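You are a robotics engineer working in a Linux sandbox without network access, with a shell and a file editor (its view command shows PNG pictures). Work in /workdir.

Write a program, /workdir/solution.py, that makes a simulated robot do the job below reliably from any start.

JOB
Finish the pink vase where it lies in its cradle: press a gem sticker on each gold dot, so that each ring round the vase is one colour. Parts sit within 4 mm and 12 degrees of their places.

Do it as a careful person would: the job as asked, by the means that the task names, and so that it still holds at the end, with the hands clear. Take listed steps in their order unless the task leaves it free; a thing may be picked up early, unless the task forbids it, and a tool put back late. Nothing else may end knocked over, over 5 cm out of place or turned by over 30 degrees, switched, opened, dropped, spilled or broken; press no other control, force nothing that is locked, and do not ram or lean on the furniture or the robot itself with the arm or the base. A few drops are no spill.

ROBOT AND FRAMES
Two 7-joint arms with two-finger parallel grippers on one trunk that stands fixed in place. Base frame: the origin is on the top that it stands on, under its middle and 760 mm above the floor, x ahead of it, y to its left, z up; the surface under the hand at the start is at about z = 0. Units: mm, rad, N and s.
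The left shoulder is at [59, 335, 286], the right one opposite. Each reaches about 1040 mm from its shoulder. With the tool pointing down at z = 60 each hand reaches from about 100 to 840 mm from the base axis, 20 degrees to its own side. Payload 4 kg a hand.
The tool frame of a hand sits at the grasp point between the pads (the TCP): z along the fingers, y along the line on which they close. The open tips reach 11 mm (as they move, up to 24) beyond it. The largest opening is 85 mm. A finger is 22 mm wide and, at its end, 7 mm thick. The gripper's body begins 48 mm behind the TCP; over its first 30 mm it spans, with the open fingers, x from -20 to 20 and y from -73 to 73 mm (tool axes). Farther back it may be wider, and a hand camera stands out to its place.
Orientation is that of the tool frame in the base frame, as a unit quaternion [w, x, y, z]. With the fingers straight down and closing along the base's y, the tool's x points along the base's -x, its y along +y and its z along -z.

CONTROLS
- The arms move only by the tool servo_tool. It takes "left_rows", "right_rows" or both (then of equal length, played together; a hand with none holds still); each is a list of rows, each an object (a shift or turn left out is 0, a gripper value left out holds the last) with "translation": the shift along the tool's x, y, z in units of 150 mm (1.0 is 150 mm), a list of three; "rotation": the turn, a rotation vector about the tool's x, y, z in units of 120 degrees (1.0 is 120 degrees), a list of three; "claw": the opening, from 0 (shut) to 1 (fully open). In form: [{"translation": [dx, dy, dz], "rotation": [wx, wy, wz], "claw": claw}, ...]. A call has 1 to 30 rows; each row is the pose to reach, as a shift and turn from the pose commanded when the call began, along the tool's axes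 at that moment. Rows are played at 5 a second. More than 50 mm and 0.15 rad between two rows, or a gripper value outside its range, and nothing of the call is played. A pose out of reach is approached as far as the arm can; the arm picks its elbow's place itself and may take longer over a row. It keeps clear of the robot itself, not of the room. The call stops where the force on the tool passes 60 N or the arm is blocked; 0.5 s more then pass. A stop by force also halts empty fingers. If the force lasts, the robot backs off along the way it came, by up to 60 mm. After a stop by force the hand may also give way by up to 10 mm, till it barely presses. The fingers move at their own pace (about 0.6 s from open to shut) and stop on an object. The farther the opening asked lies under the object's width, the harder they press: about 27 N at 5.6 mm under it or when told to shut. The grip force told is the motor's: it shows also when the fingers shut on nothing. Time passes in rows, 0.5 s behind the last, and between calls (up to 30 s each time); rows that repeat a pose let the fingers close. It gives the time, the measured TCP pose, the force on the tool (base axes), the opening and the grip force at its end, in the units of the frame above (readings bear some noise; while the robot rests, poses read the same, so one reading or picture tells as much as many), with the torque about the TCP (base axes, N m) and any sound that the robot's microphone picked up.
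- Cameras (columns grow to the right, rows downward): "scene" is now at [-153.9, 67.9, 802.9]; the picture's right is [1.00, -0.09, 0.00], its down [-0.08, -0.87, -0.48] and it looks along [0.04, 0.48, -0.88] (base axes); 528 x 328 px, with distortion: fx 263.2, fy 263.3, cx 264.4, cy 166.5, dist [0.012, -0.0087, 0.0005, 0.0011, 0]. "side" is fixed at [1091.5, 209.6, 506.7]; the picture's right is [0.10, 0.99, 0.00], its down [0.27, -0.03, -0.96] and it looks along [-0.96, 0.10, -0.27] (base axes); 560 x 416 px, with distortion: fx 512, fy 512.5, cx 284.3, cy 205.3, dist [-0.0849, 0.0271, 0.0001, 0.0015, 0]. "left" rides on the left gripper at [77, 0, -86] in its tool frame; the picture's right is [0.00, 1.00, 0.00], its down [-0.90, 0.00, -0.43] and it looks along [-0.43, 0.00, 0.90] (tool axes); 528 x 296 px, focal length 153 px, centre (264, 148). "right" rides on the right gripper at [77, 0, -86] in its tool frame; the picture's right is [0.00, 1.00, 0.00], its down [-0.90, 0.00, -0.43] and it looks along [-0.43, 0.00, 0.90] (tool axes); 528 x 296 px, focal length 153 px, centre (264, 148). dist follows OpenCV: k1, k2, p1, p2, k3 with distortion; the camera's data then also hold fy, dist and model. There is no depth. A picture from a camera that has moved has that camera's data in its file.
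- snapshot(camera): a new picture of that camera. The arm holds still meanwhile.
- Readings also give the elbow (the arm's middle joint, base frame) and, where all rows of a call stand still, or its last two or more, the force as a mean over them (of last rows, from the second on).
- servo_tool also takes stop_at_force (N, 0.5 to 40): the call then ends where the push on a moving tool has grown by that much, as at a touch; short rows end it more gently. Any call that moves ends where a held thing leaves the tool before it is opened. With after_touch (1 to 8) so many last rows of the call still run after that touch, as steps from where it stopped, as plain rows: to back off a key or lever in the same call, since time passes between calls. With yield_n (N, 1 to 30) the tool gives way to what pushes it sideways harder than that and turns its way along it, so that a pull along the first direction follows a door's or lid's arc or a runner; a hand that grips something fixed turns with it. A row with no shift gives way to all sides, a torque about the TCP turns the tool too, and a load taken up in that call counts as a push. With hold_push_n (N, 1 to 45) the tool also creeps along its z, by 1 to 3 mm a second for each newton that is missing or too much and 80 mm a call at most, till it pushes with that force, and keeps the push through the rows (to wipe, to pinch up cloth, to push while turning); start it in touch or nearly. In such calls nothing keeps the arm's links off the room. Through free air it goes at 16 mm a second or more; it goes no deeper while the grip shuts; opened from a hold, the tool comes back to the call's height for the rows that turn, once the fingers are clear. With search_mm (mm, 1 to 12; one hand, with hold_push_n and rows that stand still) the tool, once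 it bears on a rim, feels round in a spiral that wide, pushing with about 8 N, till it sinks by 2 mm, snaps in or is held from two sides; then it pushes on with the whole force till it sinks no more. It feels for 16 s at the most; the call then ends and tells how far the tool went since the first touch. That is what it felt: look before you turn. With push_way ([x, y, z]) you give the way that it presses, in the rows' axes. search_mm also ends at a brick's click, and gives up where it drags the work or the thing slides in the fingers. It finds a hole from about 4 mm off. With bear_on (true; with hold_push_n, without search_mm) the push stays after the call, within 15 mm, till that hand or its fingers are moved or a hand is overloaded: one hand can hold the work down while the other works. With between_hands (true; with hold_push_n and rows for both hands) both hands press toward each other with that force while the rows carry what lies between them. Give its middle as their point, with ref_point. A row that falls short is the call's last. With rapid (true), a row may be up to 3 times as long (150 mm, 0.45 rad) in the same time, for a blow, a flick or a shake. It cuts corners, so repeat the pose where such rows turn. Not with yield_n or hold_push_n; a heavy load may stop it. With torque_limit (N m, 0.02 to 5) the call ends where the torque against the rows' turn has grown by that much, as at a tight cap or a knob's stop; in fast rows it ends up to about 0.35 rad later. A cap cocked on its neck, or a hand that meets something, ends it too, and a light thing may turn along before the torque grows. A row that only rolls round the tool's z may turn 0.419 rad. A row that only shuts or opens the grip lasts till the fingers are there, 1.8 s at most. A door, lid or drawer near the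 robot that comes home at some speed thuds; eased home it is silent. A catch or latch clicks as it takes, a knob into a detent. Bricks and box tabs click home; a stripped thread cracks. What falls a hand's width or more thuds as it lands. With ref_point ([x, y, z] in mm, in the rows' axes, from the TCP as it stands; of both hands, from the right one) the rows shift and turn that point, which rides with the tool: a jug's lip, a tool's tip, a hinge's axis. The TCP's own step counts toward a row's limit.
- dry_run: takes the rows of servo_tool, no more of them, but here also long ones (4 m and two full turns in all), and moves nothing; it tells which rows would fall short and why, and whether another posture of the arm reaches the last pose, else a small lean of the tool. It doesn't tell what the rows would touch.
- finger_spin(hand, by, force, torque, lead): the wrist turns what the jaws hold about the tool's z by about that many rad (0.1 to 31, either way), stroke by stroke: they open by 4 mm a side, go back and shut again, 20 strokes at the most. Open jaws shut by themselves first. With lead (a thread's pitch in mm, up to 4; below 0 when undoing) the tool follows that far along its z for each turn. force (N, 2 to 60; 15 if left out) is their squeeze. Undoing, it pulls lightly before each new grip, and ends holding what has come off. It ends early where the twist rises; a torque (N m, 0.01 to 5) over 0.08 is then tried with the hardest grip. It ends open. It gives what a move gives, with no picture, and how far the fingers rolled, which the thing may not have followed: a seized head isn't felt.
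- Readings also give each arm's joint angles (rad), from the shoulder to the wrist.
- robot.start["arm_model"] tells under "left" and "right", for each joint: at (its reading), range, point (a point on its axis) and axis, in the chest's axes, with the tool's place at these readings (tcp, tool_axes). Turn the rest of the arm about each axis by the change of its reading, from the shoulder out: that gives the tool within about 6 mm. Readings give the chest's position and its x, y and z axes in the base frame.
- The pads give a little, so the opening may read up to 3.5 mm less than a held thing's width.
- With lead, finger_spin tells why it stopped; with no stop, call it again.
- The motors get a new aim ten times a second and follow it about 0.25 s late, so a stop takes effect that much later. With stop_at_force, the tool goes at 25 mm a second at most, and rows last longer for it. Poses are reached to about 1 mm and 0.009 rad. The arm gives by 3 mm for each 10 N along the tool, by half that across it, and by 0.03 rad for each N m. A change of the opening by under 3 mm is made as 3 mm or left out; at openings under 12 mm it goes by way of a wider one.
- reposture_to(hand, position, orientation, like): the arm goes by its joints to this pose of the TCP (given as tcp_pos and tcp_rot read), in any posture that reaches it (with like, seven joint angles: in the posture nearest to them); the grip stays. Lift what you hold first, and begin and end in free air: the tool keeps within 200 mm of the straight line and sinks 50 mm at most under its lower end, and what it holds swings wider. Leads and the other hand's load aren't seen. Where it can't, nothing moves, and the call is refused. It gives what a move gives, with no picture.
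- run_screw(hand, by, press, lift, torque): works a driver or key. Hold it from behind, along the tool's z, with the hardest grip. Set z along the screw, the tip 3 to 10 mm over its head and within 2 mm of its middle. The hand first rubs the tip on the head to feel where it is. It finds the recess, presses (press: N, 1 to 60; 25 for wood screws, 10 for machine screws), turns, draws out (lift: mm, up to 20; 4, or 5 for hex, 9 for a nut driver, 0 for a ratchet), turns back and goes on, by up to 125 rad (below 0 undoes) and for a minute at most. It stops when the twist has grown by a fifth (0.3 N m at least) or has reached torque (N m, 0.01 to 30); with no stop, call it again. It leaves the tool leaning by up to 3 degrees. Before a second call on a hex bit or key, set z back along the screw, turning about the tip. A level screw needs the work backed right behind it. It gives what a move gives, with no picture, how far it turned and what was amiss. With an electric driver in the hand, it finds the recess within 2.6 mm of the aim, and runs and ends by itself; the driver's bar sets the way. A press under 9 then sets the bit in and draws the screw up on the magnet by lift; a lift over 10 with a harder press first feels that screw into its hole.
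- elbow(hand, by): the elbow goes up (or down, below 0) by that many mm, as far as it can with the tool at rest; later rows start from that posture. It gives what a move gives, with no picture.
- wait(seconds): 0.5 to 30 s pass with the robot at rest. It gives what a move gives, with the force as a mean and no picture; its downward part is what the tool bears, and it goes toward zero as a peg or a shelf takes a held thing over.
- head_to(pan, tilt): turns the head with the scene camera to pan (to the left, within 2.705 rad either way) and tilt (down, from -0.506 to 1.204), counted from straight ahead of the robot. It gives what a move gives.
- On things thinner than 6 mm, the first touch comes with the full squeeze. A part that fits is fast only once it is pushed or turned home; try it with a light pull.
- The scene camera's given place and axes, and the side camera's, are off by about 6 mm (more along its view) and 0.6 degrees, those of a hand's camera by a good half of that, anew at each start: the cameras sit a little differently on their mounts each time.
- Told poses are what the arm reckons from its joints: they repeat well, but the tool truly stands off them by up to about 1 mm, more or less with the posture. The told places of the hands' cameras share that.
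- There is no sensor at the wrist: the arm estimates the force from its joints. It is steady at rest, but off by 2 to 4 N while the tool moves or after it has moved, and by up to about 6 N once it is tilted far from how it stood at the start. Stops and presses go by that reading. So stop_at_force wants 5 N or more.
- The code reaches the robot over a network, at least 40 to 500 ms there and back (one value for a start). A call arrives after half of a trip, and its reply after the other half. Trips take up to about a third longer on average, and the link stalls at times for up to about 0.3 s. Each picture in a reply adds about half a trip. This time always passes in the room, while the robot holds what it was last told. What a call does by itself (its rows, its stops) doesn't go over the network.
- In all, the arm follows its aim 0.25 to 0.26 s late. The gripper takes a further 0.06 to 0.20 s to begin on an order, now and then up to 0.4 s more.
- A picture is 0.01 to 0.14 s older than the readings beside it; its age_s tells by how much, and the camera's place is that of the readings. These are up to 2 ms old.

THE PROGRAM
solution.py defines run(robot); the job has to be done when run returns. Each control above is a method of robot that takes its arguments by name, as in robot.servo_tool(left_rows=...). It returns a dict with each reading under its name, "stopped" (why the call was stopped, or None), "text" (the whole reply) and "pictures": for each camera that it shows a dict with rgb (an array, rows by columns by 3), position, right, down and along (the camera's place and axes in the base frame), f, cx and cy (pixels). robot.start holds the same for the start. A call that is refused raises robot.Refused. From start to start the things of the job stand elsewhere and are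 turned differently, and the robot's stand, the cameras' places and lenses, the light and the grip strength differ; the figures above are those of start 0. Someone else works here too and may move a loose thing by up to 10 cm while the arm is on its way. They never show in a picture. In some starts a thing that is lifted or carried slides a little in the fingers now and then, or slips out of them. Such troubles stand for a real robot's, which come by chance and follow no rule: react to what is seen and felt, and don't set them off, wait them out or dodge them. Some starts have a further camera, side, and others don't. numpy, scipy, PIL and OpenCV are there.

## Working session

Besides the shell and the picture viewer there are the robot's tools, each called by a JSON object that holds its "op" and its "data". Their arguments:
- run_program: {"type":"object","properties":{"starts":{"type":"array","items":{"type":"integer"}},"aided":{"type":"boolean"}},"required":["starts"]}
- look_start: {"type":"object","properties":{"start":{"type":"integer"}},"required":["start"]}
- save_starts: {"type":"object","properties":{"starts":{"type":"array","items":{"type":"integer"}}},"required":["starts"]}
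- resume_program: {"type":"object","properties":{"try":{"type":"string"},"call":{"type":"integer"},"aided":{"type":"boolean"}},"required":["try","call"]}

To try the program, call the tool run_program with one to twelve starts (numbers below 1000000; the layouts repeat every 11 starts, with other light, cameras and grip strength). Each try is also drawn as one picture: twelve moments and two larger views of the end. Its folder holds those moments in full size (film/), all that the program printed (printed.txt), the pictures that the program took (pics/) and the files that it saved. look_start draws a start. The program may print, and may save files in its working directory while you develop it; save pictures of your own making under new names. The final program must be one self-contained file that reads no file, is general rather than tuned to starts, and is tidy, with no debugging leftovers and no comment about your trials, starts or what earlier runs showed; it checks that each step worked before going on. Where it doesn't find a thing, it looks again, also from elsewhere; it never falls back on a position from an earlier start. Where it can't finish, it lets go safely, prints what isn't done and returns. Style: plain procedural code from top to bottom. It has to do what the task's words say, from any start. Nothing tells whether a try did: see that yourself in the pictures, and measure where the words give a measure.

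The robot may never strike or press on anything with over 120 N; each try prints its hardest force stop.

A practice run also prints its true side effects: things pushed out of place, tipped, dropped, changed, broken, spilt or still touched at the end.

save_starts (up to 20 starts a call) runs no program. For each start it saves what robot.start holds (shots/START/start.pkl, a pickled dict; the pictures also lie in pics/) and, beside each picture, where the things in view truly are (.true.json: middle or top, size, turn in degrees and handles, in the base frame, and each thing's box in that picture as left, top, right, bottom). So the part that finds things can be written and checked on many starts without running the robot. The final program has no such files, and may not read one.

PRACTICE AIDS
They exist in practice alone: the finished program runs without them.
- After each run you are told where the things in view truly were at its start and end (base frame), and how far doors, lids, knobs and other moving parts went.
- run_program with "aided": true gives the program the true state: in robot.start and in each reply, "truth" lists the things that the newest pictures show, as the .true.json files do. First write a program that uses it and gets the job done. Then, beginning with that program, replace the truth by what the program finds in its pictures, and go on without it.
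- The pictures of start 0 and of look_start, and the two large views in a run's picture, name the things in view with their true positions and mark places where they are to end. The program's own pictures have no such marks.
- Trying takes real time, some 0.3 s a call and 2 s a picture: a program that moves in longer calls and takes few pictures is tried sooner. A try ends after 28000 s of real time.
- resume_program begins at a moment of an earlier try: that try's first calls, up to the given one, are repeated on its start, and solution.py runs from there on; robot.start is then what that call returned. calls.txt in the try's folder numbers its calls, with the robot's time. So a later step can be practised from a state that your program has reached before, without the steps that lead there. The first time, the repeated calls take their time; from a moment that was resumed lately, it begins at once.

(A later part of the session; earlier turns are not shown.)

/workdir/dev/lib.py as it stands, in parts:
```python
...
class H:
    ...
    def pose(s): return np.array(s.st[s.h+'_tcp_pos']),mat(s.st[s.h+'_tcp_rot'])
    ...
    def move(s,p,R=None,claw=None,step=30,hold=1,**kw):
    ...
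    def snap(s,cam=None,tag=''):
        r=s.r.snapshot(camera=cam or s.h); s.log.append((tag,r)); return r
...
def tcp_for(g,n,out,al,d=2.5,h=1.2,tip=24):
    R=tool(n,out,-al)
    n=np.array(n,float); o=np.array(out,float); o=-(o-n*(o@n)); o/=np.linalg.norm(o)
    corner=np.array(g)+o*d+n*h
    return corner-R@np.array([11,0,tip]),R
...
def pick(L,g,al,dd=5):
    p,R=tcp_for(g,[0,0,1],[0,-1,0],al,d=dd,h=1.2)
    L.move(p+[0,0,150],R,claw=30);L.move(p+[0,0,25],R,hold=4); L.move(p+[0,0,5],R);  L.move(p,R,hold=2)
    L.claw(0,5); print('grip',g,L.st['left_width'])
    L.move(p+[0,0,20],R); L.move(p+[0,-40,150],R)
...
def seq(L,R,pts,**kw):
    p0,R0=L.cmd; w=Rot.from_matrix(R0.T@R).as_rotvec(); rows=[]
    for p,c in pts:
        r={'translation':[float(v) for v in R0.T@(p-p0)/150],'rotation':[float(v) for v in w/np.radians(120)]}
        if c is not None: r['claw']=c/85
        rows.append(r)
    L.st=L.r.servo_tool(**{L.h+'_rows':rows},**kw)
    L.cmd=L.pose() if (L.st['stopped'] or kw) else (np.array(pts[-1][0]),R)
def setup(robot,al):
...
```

{"op": "run_program", "data": {"starts": [0,11,22], "aided": true}}

```text
start 0: the program ran to its end; ended at 156 s after 107 calls; force stops 0; side effects: none; picture: runs/016_start0/film.png
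truly, at the start (base frame, mm): gem sticker middle [5.0, 717.0, 14.0], turned -98.0 degrees; gem sticker middle [54.0, 210.0, 14.0], turned -65.0 degrees; gem sticker middle [12.0, 766.0, 14.0], turned -98.0 degrees; gem sticker middle [75.0, 164.0, 14.0], turned -65.0 degrees; gem sticker middle [98.0, 704.0, 14.0], turned -98.0 degrees; gem sticker middle [97.0, 229.0, 14.0], turned -65.0 degrees; gem sticker middle [105.0, 754.0, 14.0], turned -98.0 degrees; gem sticker middle [11.0, 190.0, 14.0], turned -65.0 degrees; gem sticker middle [32.0, 144.0, 14.0], turned -65.0 degrees; gem sticker middle [58.0, 760.0, 14.0], turned -98.0 degrees; gem sticker middle [52.0, 710.0, 14.0], turned -98.0 degrees; table tripod middle [264.0, 84.0, 67.0], turned 8.0 degrees; tripod leg middle [336.0, 94.0, 26.0], turned to -0.0 degrees (shut 0.0, open 62.0); tripod leg middle [237.0, 18.0, 26.0], turned to -0.0 degrees (shut 0.0, open 62.0); medium vase middle [429.0, 388.0, 96.0], turned -90.0 degrees; tripod leg middle [221.0, 141.0, 26.0], turned to -0.0 degrees (shut 0.0, open 62.0)
truly, at the end (base frame, mm): gem sticker middle [118.0, 518.0, 97.0], turned -94.0 degrees; gem sticker middle [54.0, 210.0, 14.0], turned -65.0 degrees; gem sticker middle [12.0, 766.0, 14.0], turned -98.0 degrees; gem sticker middle [75.0, 164.0, 14.0], turned -65.0 degrees; gem sticker middle [98.0, 704.0, 14.0], turned -98.0 degrees; gem sticker middle [97.0, 229.0, 14.0], turned -65.0 degrees; gem sticker middle [105.0, 754.0, 14.0], turned -98.0 degrees; gem sticker middle [11.0, 190.0, 14.0], turned -65.0 degrees; gem sticker middle [32.0, 144.0, 14.0], turned -65.0 degrees; gem sticker middle [58.0, 760.0, 14.0], turned -98.0 degrees; gem sticker middle [52.0, 710.0, 14.0], turned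 -98.0 degrees; pink vase middle [84.0, 506.0, 60.0], turned -90.0 degrees; marbled cradle middle [84.0, 505.0, 22.0], turned -90.0 degrees; sticker tile middle [55.0, 735.0, 5.0], turned -98.0 degrees; polishing cloth middle [278.0, 683.0, 1.0], its own corners [[171.0, 780.0, 1.0], [179.0, 582.0, 1.0], [378.0, 590.0, 1.0], [370.0, 787.0, 1.0]], 100% lying open; table tripod middle [264.0, 84.0, 67.0], turned 8.0 degrees
truly, parts that move: tripod leg turns from 0 (shut) to 62 (open) degrees: -0 at the start, -0 to -0 on the way, -0 at the end; tripod leg turns from 0 (shut) to 62 (open) degrees: -0 at the start, -0 to -0 on the way, -0 at the end; tripod leg turns from 0 (shut) to 62 (open) degrees: -0 at the start, -0 to -0 on the way, -0 at the end; tripod leg turns from 0 (shut) to 62 (open) degrees: -0 at the start, -0 to -0 on the way, -0 at the end
3.8N/0.6 w20.3 g0.0] [-0.2, 0.0, 0.0, 22] [h6.4 s-0.3 0.1N/0.7 w20.3 g0.3] [2.0, -0.1, 0.0, 23] [h6.9 s0.2 0.3N/1.5 w17.9 g1.6] [2.0, -0.1, 0.0, 22] [h6.5 s0.3 5.0N/0.6 w17.6 g1.2] [2.0, -0.1, 0.0, 23] [h6.6 s0.0 -0.6N/0.4 w22.1 g0.0] [2.0, -0.1, 0.0, 22]
16 STUCK [h1.0 s0.1 5.6N/1.3 w19.5 g26.7] [h-0.9 s-0.1 5.1N/-0.5 w20.3 g0.4] [0.7, 0.4, 1.0, 22] [h7.4 s0.0 0.5N/0.3 w20.3 g0.5] [2.0, -0.1, 1.0, 23] [h7.4 s0.9 0.2N/1.9 w16.8 g1.4] [2.0, -0.1, 1.0, 22] [h7.1 s0.7 5.9N/1.8 w16.8 g1.3] [2.0, -0.1, 1.0, 22] [h6.8 s-0.0 -1.4N/0.4 w22.1 g0.0] [2.0, -0.1, 1.0, 22]
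17 STUCK [h0.6 s0.0 2.6N/0.2 w19.2 g27.2] [h-0.5 s0.5 7.3N/-0.2 w20.3 g0.6] [0.7, 0.4, 0.0, 21] [h6.9 s0.1 -0.2N/-0.1 w20.3 g0.1] [0.7, 0.4, 0.0, 21] [h6.8 s0.0 0.4N/-0.3 w17.6 g0.4] [-0.2, 0.0, 0.0, 21] [h6.3 s0.1 5.2N/-1.0 w17.9 g0.7] [-0.2, 0.0, 0.0, 21] [h6.5 s0.1 -0.1N/-0.7 w21.6 g0.0] [-0.2, 0.0, 0.0, 21]
16 STUCK [h0.7 s-0.0 3.9N/-0.8 w19.2 g26.5] [h-0.8 s0.2 5.5N/0.4 w20.3 g0.2] [-0.2, 0.0, 0.0, 21] [h7.2 s-0.5 -0.3N/-0.7 w20.3 g0.0] [0.7, 0.4, 0.0, 21] [h7.6 s0.2 0.3N/-0.6 w16.3 g0.1] [0.7, 0.4, 0.0, 21] [h6.9 s0.3 5.2N/-0.5 w17.3 g1.0] [0.7, 0.4, 0.0, 21] [h7.2 s0.3 -0.3N/1.0 w21.6 g0.0] [0.7, 0.4, 0.0, 21]
17 STUCK [h0.5 s0.2 1.4N/-0.2 w19.2 g26.7] [h-0.9 s0.2 5.7N/-0.7 w20.3 g0.3] [0.7, 0.4, 0.0, 22] [h6.3 s-0.3 -0.7N/0.7 w20.3 g0.1] [0.7, 0.4, 0.0, 22] [h7.6 s1.0 1.4N/2.8 w17.3 g1.3] [2.0, -0.1, -1.0, 22] [h6.7 s0.6 6.2N/2.0 w17.3 g1.0] [2.0, -0.1, -1.0, 23] [h6.4 s-0.1 -0.4N/0.3 w22.1 g0.1] [2.0, -0.1, -1.0, 22]
16 slid [h1.0 s-0.1 6.2N/-1.6 w19.5 g26.5] [h-0.5 s0.1 6.6N/0.1 w20.3 g0.7] [0.7, 0.4, 0.0, 21] [h7.4 s-0.3 0.1N/0.5 w20.3 g0.2] [2.0, -0.1, 0.0, 21] [h7.9 s0.1 0.8N/2.6 w16.8 g1.0] [2.0, -0.1, 0.0, 22] [h7.4 s0.4 5.8N/2.6 w16.8 g0.8] [2.0, -0.1, 0.0, 22] [h7.3 s-0.5 0.2N/-0.7 w21.6 g0.1] [2.9, 0.3, -1.0, 21]
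17 slid [h3.7 s1.6 10.8N/3.6 w19.5 g27.1] [h-0.5 s-0.1 6.5N/1.2 w21.1 g0.3] [0.7, 0.4, -2.0, 21] [h7.5 s-0.1 0.2N/0.7 w20.8 g0.5] [2.9, 0.3, -3.0, 22] [h7.8 s0.2 1.1N/2.5 w17.3 g1.1] [2.9, 0.3, -3.0, 23] [h7.4 s0.4 5.6N/1.5 w17.3 g1.0] [2.9, 0.3, -3.0, 23] [h7.3 s-0.1 -0.1N/0.3 w22.4 g0.1] [4.3, -0.3, -3.0, 22]
16 STUCK [h5.3 s3.3 15.0N/7.4 w16.0 g27.0] [h2.8 s1.9 14.6N/3.1 w22.1 g3.4] [17.9, -4.4, -11.0, 45] [h10.7 s0.2 -0.6N/0.1 w20.8 g0.0] [17.9, -4.4, -11.0, 45] [h10.6 s0.2 -0.6N/0.1 w16.0 g0.2] [17.9, -4.4, -11.0, 45] [h8.6 s-0.5 0.4N/0.0 w16.0 g0.1] [17.9, -4.4, -11.0, 45] [h10.3 s-0.2 0.5N/-0.0 w22.1 g0.0] [17.9, -4.4, -11.0, 45]
{17: [1, 1, 1, 0], 16: [1, 1, 0, 1]}

start 11: the program ran to its end; ended at 98 s after 71 calls; force stops 0; side effects: none; picture: runs/016_start11/film.png
truly, at the start (base frame, mm): gem sticker middle [5.0, 717.0, 14.0], turned -98.0 degrees; gem sticker middle [54.0, 210.0, 14.0], turned -65.0 degrees; gem sticker middle [12.0, 766.0, 14.0], turned -98.0 degrees; gem sticker middle [75.0, 164.0, 14.0], turned -65.0 degrees; gem sticker middle [98.0, 704.0, 14.0], turned -98.0 degrees; gem sticker middle [97.0, 229.0, 14.0], turned -65.0 degrees; gem sticker middle [105.0, 754.0, 14.0], turned -98.0 degrees; gem sticker middle [11.0, 190.0, 14.0], turned -65.0 degrees; gem sticker middle [32.0, 144.0, 14.0], turned -65.0 degrees; gem sticker middle [58.0, 760.0, 14.0], turned -98.0 degrees; gem sticker middle [52.0, 710.0, 14.0], turned -98.0 degrees; table tripod middle [264.0, 84.0, 67.0], turned 8.0 degrees; tripod leg middle [336.0, 94.0, 26.0], turned to -0.0 degrees (shut 0.0, open 62.0); medium vase middle [429.0, 388.0, 96.0], turned -90.0 degrees; tripod leg middle [237.0, 18.0, 26.0], turned to -0.0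 degrees (shut 0.0, open 62.0); tall vase middle [394.0, 297.0, 113.0], turned -90.0 degrees
truly, at the end (base frame, mm): gem sticker middle [118.0, 517.0, 97.0], turned -79.0 degrees; gem sticker middle [54.0, 210.0, 14.0], turned -65.0 degrees; gem sticker middle [12.0, 766.0, 14.0], turned -98.0 degrees; gem sticker middle [75.0, 164.0, 14.0], turned -65.0 degrees; gem sticker middle [99.0, 704.0, 14.0], turned -98.0 degrees; gem sticker middle [97.0, 229.0, 14.0], turned -65.0 degrees; gem sticker middle [105.0, 754.0, 14.0], turned -98.0 degrees; gem sticker middle [11.0, 190.0, 14.0], turned -65.0 degrees; gem sticker middle [32.0, 144.0, 14.0], turned -65.0 degrees; gem sticker middle [59.0, 760.0, 14.0], turned -98.0 degrees; gem sticker middle [52.0, 710.0, 14.0], turned -98.0 degrees; pink vase middle [84.0, 505.0, 60.0], turned -90.0 degrees; marbled cradle middle [84.0, 505.0, 22.0], turned -90.0 degrees; sticker tile middle [55.0, 735.0, 5.0], turned -98.0 degrees; polishing cloth middle [278.0, 683.0, 1.0], its own corners [[171.0, 780.0, 1.0], [179.0, 582.0, 1.0], [378.0, 590.0, 1.0], [370.0, 787.0, 1.0]], 100% lying open; table tripod middle [264.0, 84.0, 67.0], turned 8.0 degrees
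truly, parts that move: tripod leg turns from 0 (shut) to 62 (open) degrees: -0 at the start, -0 to -0 on the way, -0 at the end; tripod leg turns from 0 (shut) to 62 (open) degrees: -0 at the start, -0 to -0 on the way, -0 at the end; tripod leg turns from 0 (shut) to 62 (open) degrees: -0 at the start, -0 to -0 on the way, -0 at the end
ik [-1.12  0.03  0.01  1.75 -0.    1.36 -0.02] 0.0
ik [-1.59  0.51 -0.    1.94  0.    0.69  0.01] 0.0
[-90.0] [ 85. 505.  64.]
grip [  5. 717.   9.] 19.4
truth in servo reply True [[6.0, 676.0, 164.0]] 35.6
17 STUCK [h1.8 s0.1 7.5N/0.5 w19.4 g36.0] [h-1.7 s-0.1 3.2N/2.7 w20.5 g0.0] [1.1, -0.5, -1.0, 22] [h6.2 s-0.0 1.1N/0.5 w20.5 g0.5] [2.0, -0.1, -1.0, 23] [h6.7 s0.5 1.3N/2.9 w17.6 g1.3] [2.0, -0.1, -1.0, 22] [h6.4 s0.4 6.5N/2.3 w17.6 g0.5] [2.0, -0.1, -1.0, 23] [h6.4 s-0.1 0.9N/1.2 w22.3 g0.0] [2.0, -0.1, -1.0, 22]
16 STUCK [h0.8 s0.4 4.6N/1.6 w19.4 g36.3] [h-1.5 s-0.2 4.4N/3.4 w20.5 g0.0] [0.7, 0.4, 1.0, 22] [h6.4 s0.3 -0.2N/1.7 w20.5 g0.5] [2.0, -0.1, 1.0, 23] [h6.8 s1.1 1.1N/4.0 w16.6 g1.0] [2.0, -0.1, 1.0, 22] [h6.6 s1.1 6.7N/2.3 w16.9 g0.7] [2.0, -0.1, 1.0, 22] [h6.1 s-0.2 0.2N/2.2 w21.6 g0.0] [2.0, -0.1, 1.0, 22]
17 STUCK [h0.7 s0.1 4.1N/0.8 w19.1 g35.4] [h-1.4 s-0.4 4.2N/1.1 w20.5 g0.7] [0.7, 0.4, 0.0, 21] [h6.4 s0.4 0.8N/1.6 w20.5 g0.5] [2.9, 0.3, -1.0, 24] [h6.8 s0.9 1.8N/3.5 w17.6 g1.2] [2.9, 0.3, -1.0, 23] [h6.6 s1.0 6.8N/2.1 w17.6 g1.2] [2.9, 0.3, -1.0, 24] [h6.5 s0.1 0.0N/0.9 w21.6 g0.1] [2.9, 0.3, -1.0, 24]
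16 slid [h0.6 s-0.1 4.4N/0.9 w19.1 g35.4] [h-1.0 s0.2 7.3N/-0.4 w20.5 g0.4] [0.7, 0.4, 0.0, 20] [h7.2 s-0.1 0.4N/0.8 w20.5 g0.6] [2.9, 0.3, -1.0, 21] [h7.1 s0.0 0.6N/0.9 w16.6 g0.2] [0.7, 0.4, 0.0, 20] [h6.2 s0.4 6.3N/0.6 w16.6 g0.6] [0.7, 0.4, 0.0, 21] [h6.4 s0.4 0.9N/-0.4 w22.3 g0.0] [3.9, 0.6, 0.0, 20]
17 STUCK [h3.6 s1.8 11.4N/4.2 w18.4 g35.8] [h2.4 s4.0 13.3N/6.4 w21.2 g4.1] [8.3, 0.3, -1.0, 43] [h10.0 s0.0 -1.7N/0.2 w20.2 g0.2] [17.9, -4.4, -12.0, 45] [h9.9 s0.1 -1.5N/-0.1 w17.3 g0.1] [17.9, -4.4, -12.0, 45] [h7.4 s0.0 1.5N/-0.5 w17.3 g0.0] [17.9, -4.4, -12.0, 45] [h9.4 s0.2 0.4N/0.4 w22.0 g0.0] [17.9, -4.4, -12.0, 45]
{17: [1, 1, 1], 16: [1, 0]}

start 22: the program ran to its end; ended at 176 s after 108 calls; force stops 0; side effects: vase gem is still touched; picture: runs/016_start22/film.png
truly, at the start (base frame, mm): gem sticker middle [5.0, 717.0, 14.0], turned -98.0 degrees; gem sticker middle [54.0, 210.0, 14.0], turned -65.0 degrees; gem sticker middle [12.0, 766.0, 14.0], turned -98.0 degrees; gem sticker middle [75.0, 164.0, 14.0], turned -65.0 degrees; gem sticker middle [98.0, 704.0, 14.0], turned -98.0 degrees; gem sticker middle [97.0, 229.0, 14.0], turned -65.0 degrees; gem sticker middle [105.0, 754.0, 14.0], turned -98.0 degrees; gem sticker middle [11.0, 190.0, 14.0], turned -65.0 degrees; gem sticker middle [32.0, 144.0, 14.0], turned -65.0 degrees; gem sticker middle [58.0, 760.0, 14.0], turned -98.0 degrees; gem sticker middle [52.0, 710.0, 14.0], turned -98.0 degrees; medium vase middle [429.0, 388.0, 96.0], turned -90.0 degrees; table tripod middle [264.0, 84.0, 67.0], turned 8.0 degrees; tall vase middle [394.0, 297.0, 113.0], turned -90.0 degrees; tripod leg middle [336.0, 94.0, 26.0], turned to -0.0 degrees (shut 0.0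, open 62.0); tripod leg middle [237.0, 18.0, 26.0], turned to -0.0 degrees (shut 0.0, open 62.0)
truly, at the end (base frame, mm): gem sticker middle [104.0, 529.0, 109.0], turned -103.0 degrees; gem sticker middle [54.0, 210.0, 14.0], turned -65.0 degrees; gem sticker middle [12.0, 766.0, 14.0], turned -98.0 degrees; gem sticker middle [75.0, 164.0, 14.0], turned -65.0 degrees; gem sticker middle [98.0, 704.0, 14.0], turned -98.0 degrees; gem sticker middle [97.0, 229.0, 14.0], turned -65.0 degrees; gem sticker middle [105.0, 754.0, 14.0], turned -98.0 degrees; gem sticker middle [11.0, 190.0, 14.0], turned -65.0 degrees; gem sticker middle [32.0, 144.0, 14.0], turned -65.0 degrees; gem sticker middle [58.0, 760.0, 14.0], turned -98.0 degrees; gem sticker middle [52.0, 710.0, 14.0], turned -98.0 degrees; pink vase middle [84.0, 506.0, 60.0], turned -90.0 degrees; marbled cradle middle [84.0, 505.0, 22.0], turned -90.0 degrees; sticker tile middle [55.0, 735.0, 5.0], turned -98.0 degrees; polishing cloth middle [278.0, 683.0, 1.0], its own corners [[171.0, 780.0, 1.0], [179.0, 582.0, 1.0], [378.0, 590.0, 1.0], [370.0, 787.0, 1.0]], 100% lying open; table tripod middle [264.0, 84.0, 67.0], turned 8.0 degrees
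truly, parts that move: tripod leg turns from 0 (shut) to 62 (open) degrees: -0 at the start, -0 to -0 on the way, -0 at the end; tripod leg turns from 0 (shut) to 62 (open) degrees: -0 at the start, -0 to -0 on the way, -0 at the end; tripod leg turns from 0 (shut) to 62 (open) degrees: -0 at the start, -0 to -0 on the way, -0 at the end
 w19.5 g28.5] [h-1.7 s0.3 3.8N/0.2 w20.3 g0.7] [0.7, 0.4, 0.0, 22] [h6.2 s-0.1 0.9N/0.7 w20.3 g0.1] [1.1, -0.5, 0.0, 23] [h6.5 s0.3 3.0N/2.8 w17.6 g1.0] [1.1, -0.5, 0.0, 22] [h6.2 s0.4 7.3N/1.6 w17.6 g0.7] [1.1, -0.5, 0.0, 23] [h6.3 s0.1 1.9N/0.7 w21.6 g0.0] [1.1, -0.5, 0.0, 22]
16 STUCK [h0.2 s0.2 2.9N/-1.7 w19.5 g29.0] [h-1.2 s0.5 4.7N/0.1 w20.3 g0.4] [1.1, -0.5, 0.0, 22] [h7.5 s-0.2 0.6N/0.4 w20.3 g0.0] [2.9, 0.3, 0.0, 22] [h7.8 s-0.1 1.8N/0.8 w16.3 g0.3] [2.0, -0.1, -1.0, 22] [h6.4 s1.1 5.4N/0.5 w16.3 g0.5] [2.0, -0.1, -1.0, 22] [h6.9 s0.0 -0.4N/0.2 w22.1 g0.0] [2.0, -0.1, -1.0, 22]
17 slid [h1.1 s0.1 6.2N/1.6 w19.2 g28.9] [h-0.9 s0.1 5.8N/0.7 w20.3 g0.1] [0.7, 0.4, 1.0, 21] [h6.7 s0.2 1.1N/0.8 w20.3 g0.0] [2.0, -0.1, 0.0, 23] [h7.0 s0.5 1.5N/2.1 w17.6 g1.3] [2.0, -0.1, 0.0, 22] [h6.6 s0.6 6.2N/1.4 w17.6 g0.5] [2.0, -0.1, 0.0, 22] [h6.5 s-0.4 1.1N/1.7 w22.1 g0.0] [2.9, 0.3, 0.0, 26]
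16 STUCK [h3.4 s1.6 10.7N/4.4 w19.5 g29.2] [h-1.2 s0.2 5.4N/1.0 w20.3 g0.0] [0.7, 0.4, -3.0, 21] [h7.2 s-0.4 0.3N/0.9 w20.3 g0.3] [4.3, -0.3, -3.0, 22] [h7.7 s0.7 -0.0N/3.4 w16.0 g1.4] [4.3, -0.3, -3.0, 22] [h7.3 s0.6 4.9N/3.5 w16.0 g1.5] [4.3, -0.3, -3.0, 22] [h7.1 s-0.1 -0.1N/0.3 w22.1 g0.0] [4.3, -0.3, -3.0, 22]
17 STUCK [h0.2 s0.1 4.7N/-1.2 w19.2 g28.8] [h-1.3 s0.5 4.3N/0.1 w20.3 g0.1] [1.1, -0.5, 0.0, 22] [h5.9 s-0.0 -0.0N/1.0 w20.3 g0.3] [1.1, -0.5, 0.0, 22] [h6.3 s0.4 0.3N/3.1 w17.6 g1.5] [1.1, -0.5, 0.0, 22] [h5.9 s0.5 5.2N/1.8 w17.6 g0.6] [1.1, -0.5, 0.0, 22] [h6.2 s0.0 1.0N/2.7 w21.6 g0.0] [1.1, -0.5, 0.0, 22]
16 STUCK [h-0.2 s-0.3 0.1N/0.5 w19.2 g28.5] [h-1.1 s0.3 4.5N/1.4 w20.3 g0.1] [1.1, -0.5, 0.0, 21] [h6.8 s-0.0 -0.9N/-0.6 w20.3 g0.1] [2.0, -0.1, 0.0, 22] [h6.9 s0.2 0.1N/1.0 w16.3 g1.1] [1.1, -0.5, 0.0, 21] [h6.4 s0.4 5.2N/0.2 w16.3 g1.3] [1.1, -0.5, 0.0, 22] [h6.8 s0.4 -0.3N/-0.5 w22.4 g0.0] [1.1, -0.5, 0.0, 22]
17 STUCK [h0.0 s0.1 1.5N/0.0 w19.2 g29.3] [h-1.2 s0.2 7.0N/0.8 w20.3 g0.8] [0.7, 0.4, 0.0, 21] [h6.3 s-0.1 -0.0N/1.0 w20.3 g0.1] [1.1, -0.5, 0.0, 22] [h6.4 s0.1 0.3N/3.0 w17.6 g0.4] [0.7, 0.4, -1.0, 21] [h5.5 s0.4 4.6N/2.2 w17.9 g0.1] [0.7, 0.4, -1.0, 21] [h5.8 s0.6 -0.4N/1.1 w22.4 g0.0] [0.7, 0.4, -1.0, 21]
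16 STUCK [h0.2 s0.3 3.3N/0.4 w19.2 g29.5] [h-0.8 s0.1 7.6N/0.0 w20.3 g0.0] [0.7, 0.4, 1.0, 21] [h6.8 s0.3 -1.7N/1.7 w20.3 g0.0] [2.0, -0.1, 0.0, 21] [h7.6 s0.2 0.5N/3.7 w16.3 g1.4] [2.0, -0.1, 0.0, 22] [h6.9 s0.8 4.5N/2.2 w16.3 g0.5] [2.0, -0.1, 0.0, 22] [h6.6 s-0.4 -0.1N/2.7 w21.6 g0.1] [2.0, -0.1, 0.0, 22]
{17: [1, 0, 1, 1], 16: [1, 1, 1, 1]}
```

```bash
cd /workdir; nproc; cat > solution.py <<'EOF'
import sys; sys.path.insert(0,'/workdir/dev')
from lib import *
def run(robot):
    d=np.radians; al=d(20); up=np.array([0,0,1.])
    L,V,G=setup(robot,al)
    pick(L,G[0],al,dd=2.5)
    n=np.array([np.sin(d(22.5)),0,np.cos(d(22.5))]); g=V+[0,24,0]+42*n; sv=np.cross([0,1,0],n); yv=np.array([0,1.,0])
    p,R=tcp_for(g,n,[0,-1,0],al,d=2.5,h=0)
    def st(): return '[h%.1f %.1fN/%.1f/%.1f w%.1f g%.1f]'%((L.pose()[0]-p)@n,np.array(L.st['left_contact_force'])@n,np.array(L.st['left_contact_force'])@sv,L.st['left_contact_force'][1],L.st['left_width'],L.st['left_finger_force'])
    L.move(p+30*n,R); L.move(p+4*n,R,hold=2); L.snap()
    at=lambda k,c=None,m=1,dy=0:[(p+k*n+dy*yv,c)]*m
    def slid():
        T=[t for t in L.st['truth'] if 'gem' in t['name']]
        t=min(T,key=lambda t:np.linalg.norm(np.array(t['centre'])-g)); off=np.array(t['centre'])-(g+5.5*n); return [round(float(v),1) for v in (off@sv,off@n,off[1])]+[t['tilt']]
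    seq(L,R,at(2)+at(1)+at(.3)+at(-.3,None,2)+at(-.3,20.6,3)+at(-1.5)+at(-2.5,None,3))
    h0=(L.pose()[0]-p)@n+0.8; print('h0',h0)
    rng=np.random.default_rng(int(robot.start['left_finger_force']*10+L.st['clock']*1000))
    s=[0,0,0]
    for rep in range(16):
        ask=rng.choice([18.9,18.6,18.3,18.0]); ease=rng.integers(2); push=rng.choice([1.5,2.5])
        o=[]
        seq(L,R,at(h0+2,None,2,s[2])+at(h0+2,0,4,s[2])+at(h0+4,0,1,s[2])+at(h0+4,0,1)+at(h0+3,0,1)+at(h0+2.2,0,2)); o+=[st()]
        seq(L,R,at(h0+2.2,ask,3)); o+=[st()]
        seq(L,R,at(h0+2-push/2)+at(h0+2-push,None,3)); o+=[st()]; s0=slid()
        k=h0+2-push
        if ease:
            k=(L.pose()[0]-p)@n
            seq(L,R,at(k,None,2)); o+=[st()]
        seq(L,R,at(k,26,3)); s=slid()
        ok=s[0]-s0[0]<1.5; print('R',ask,ease,push,'STUCK' if ok else 'slid',*o,s0,s)
        if s[0]>8: return
EOF
```

```text
2
```

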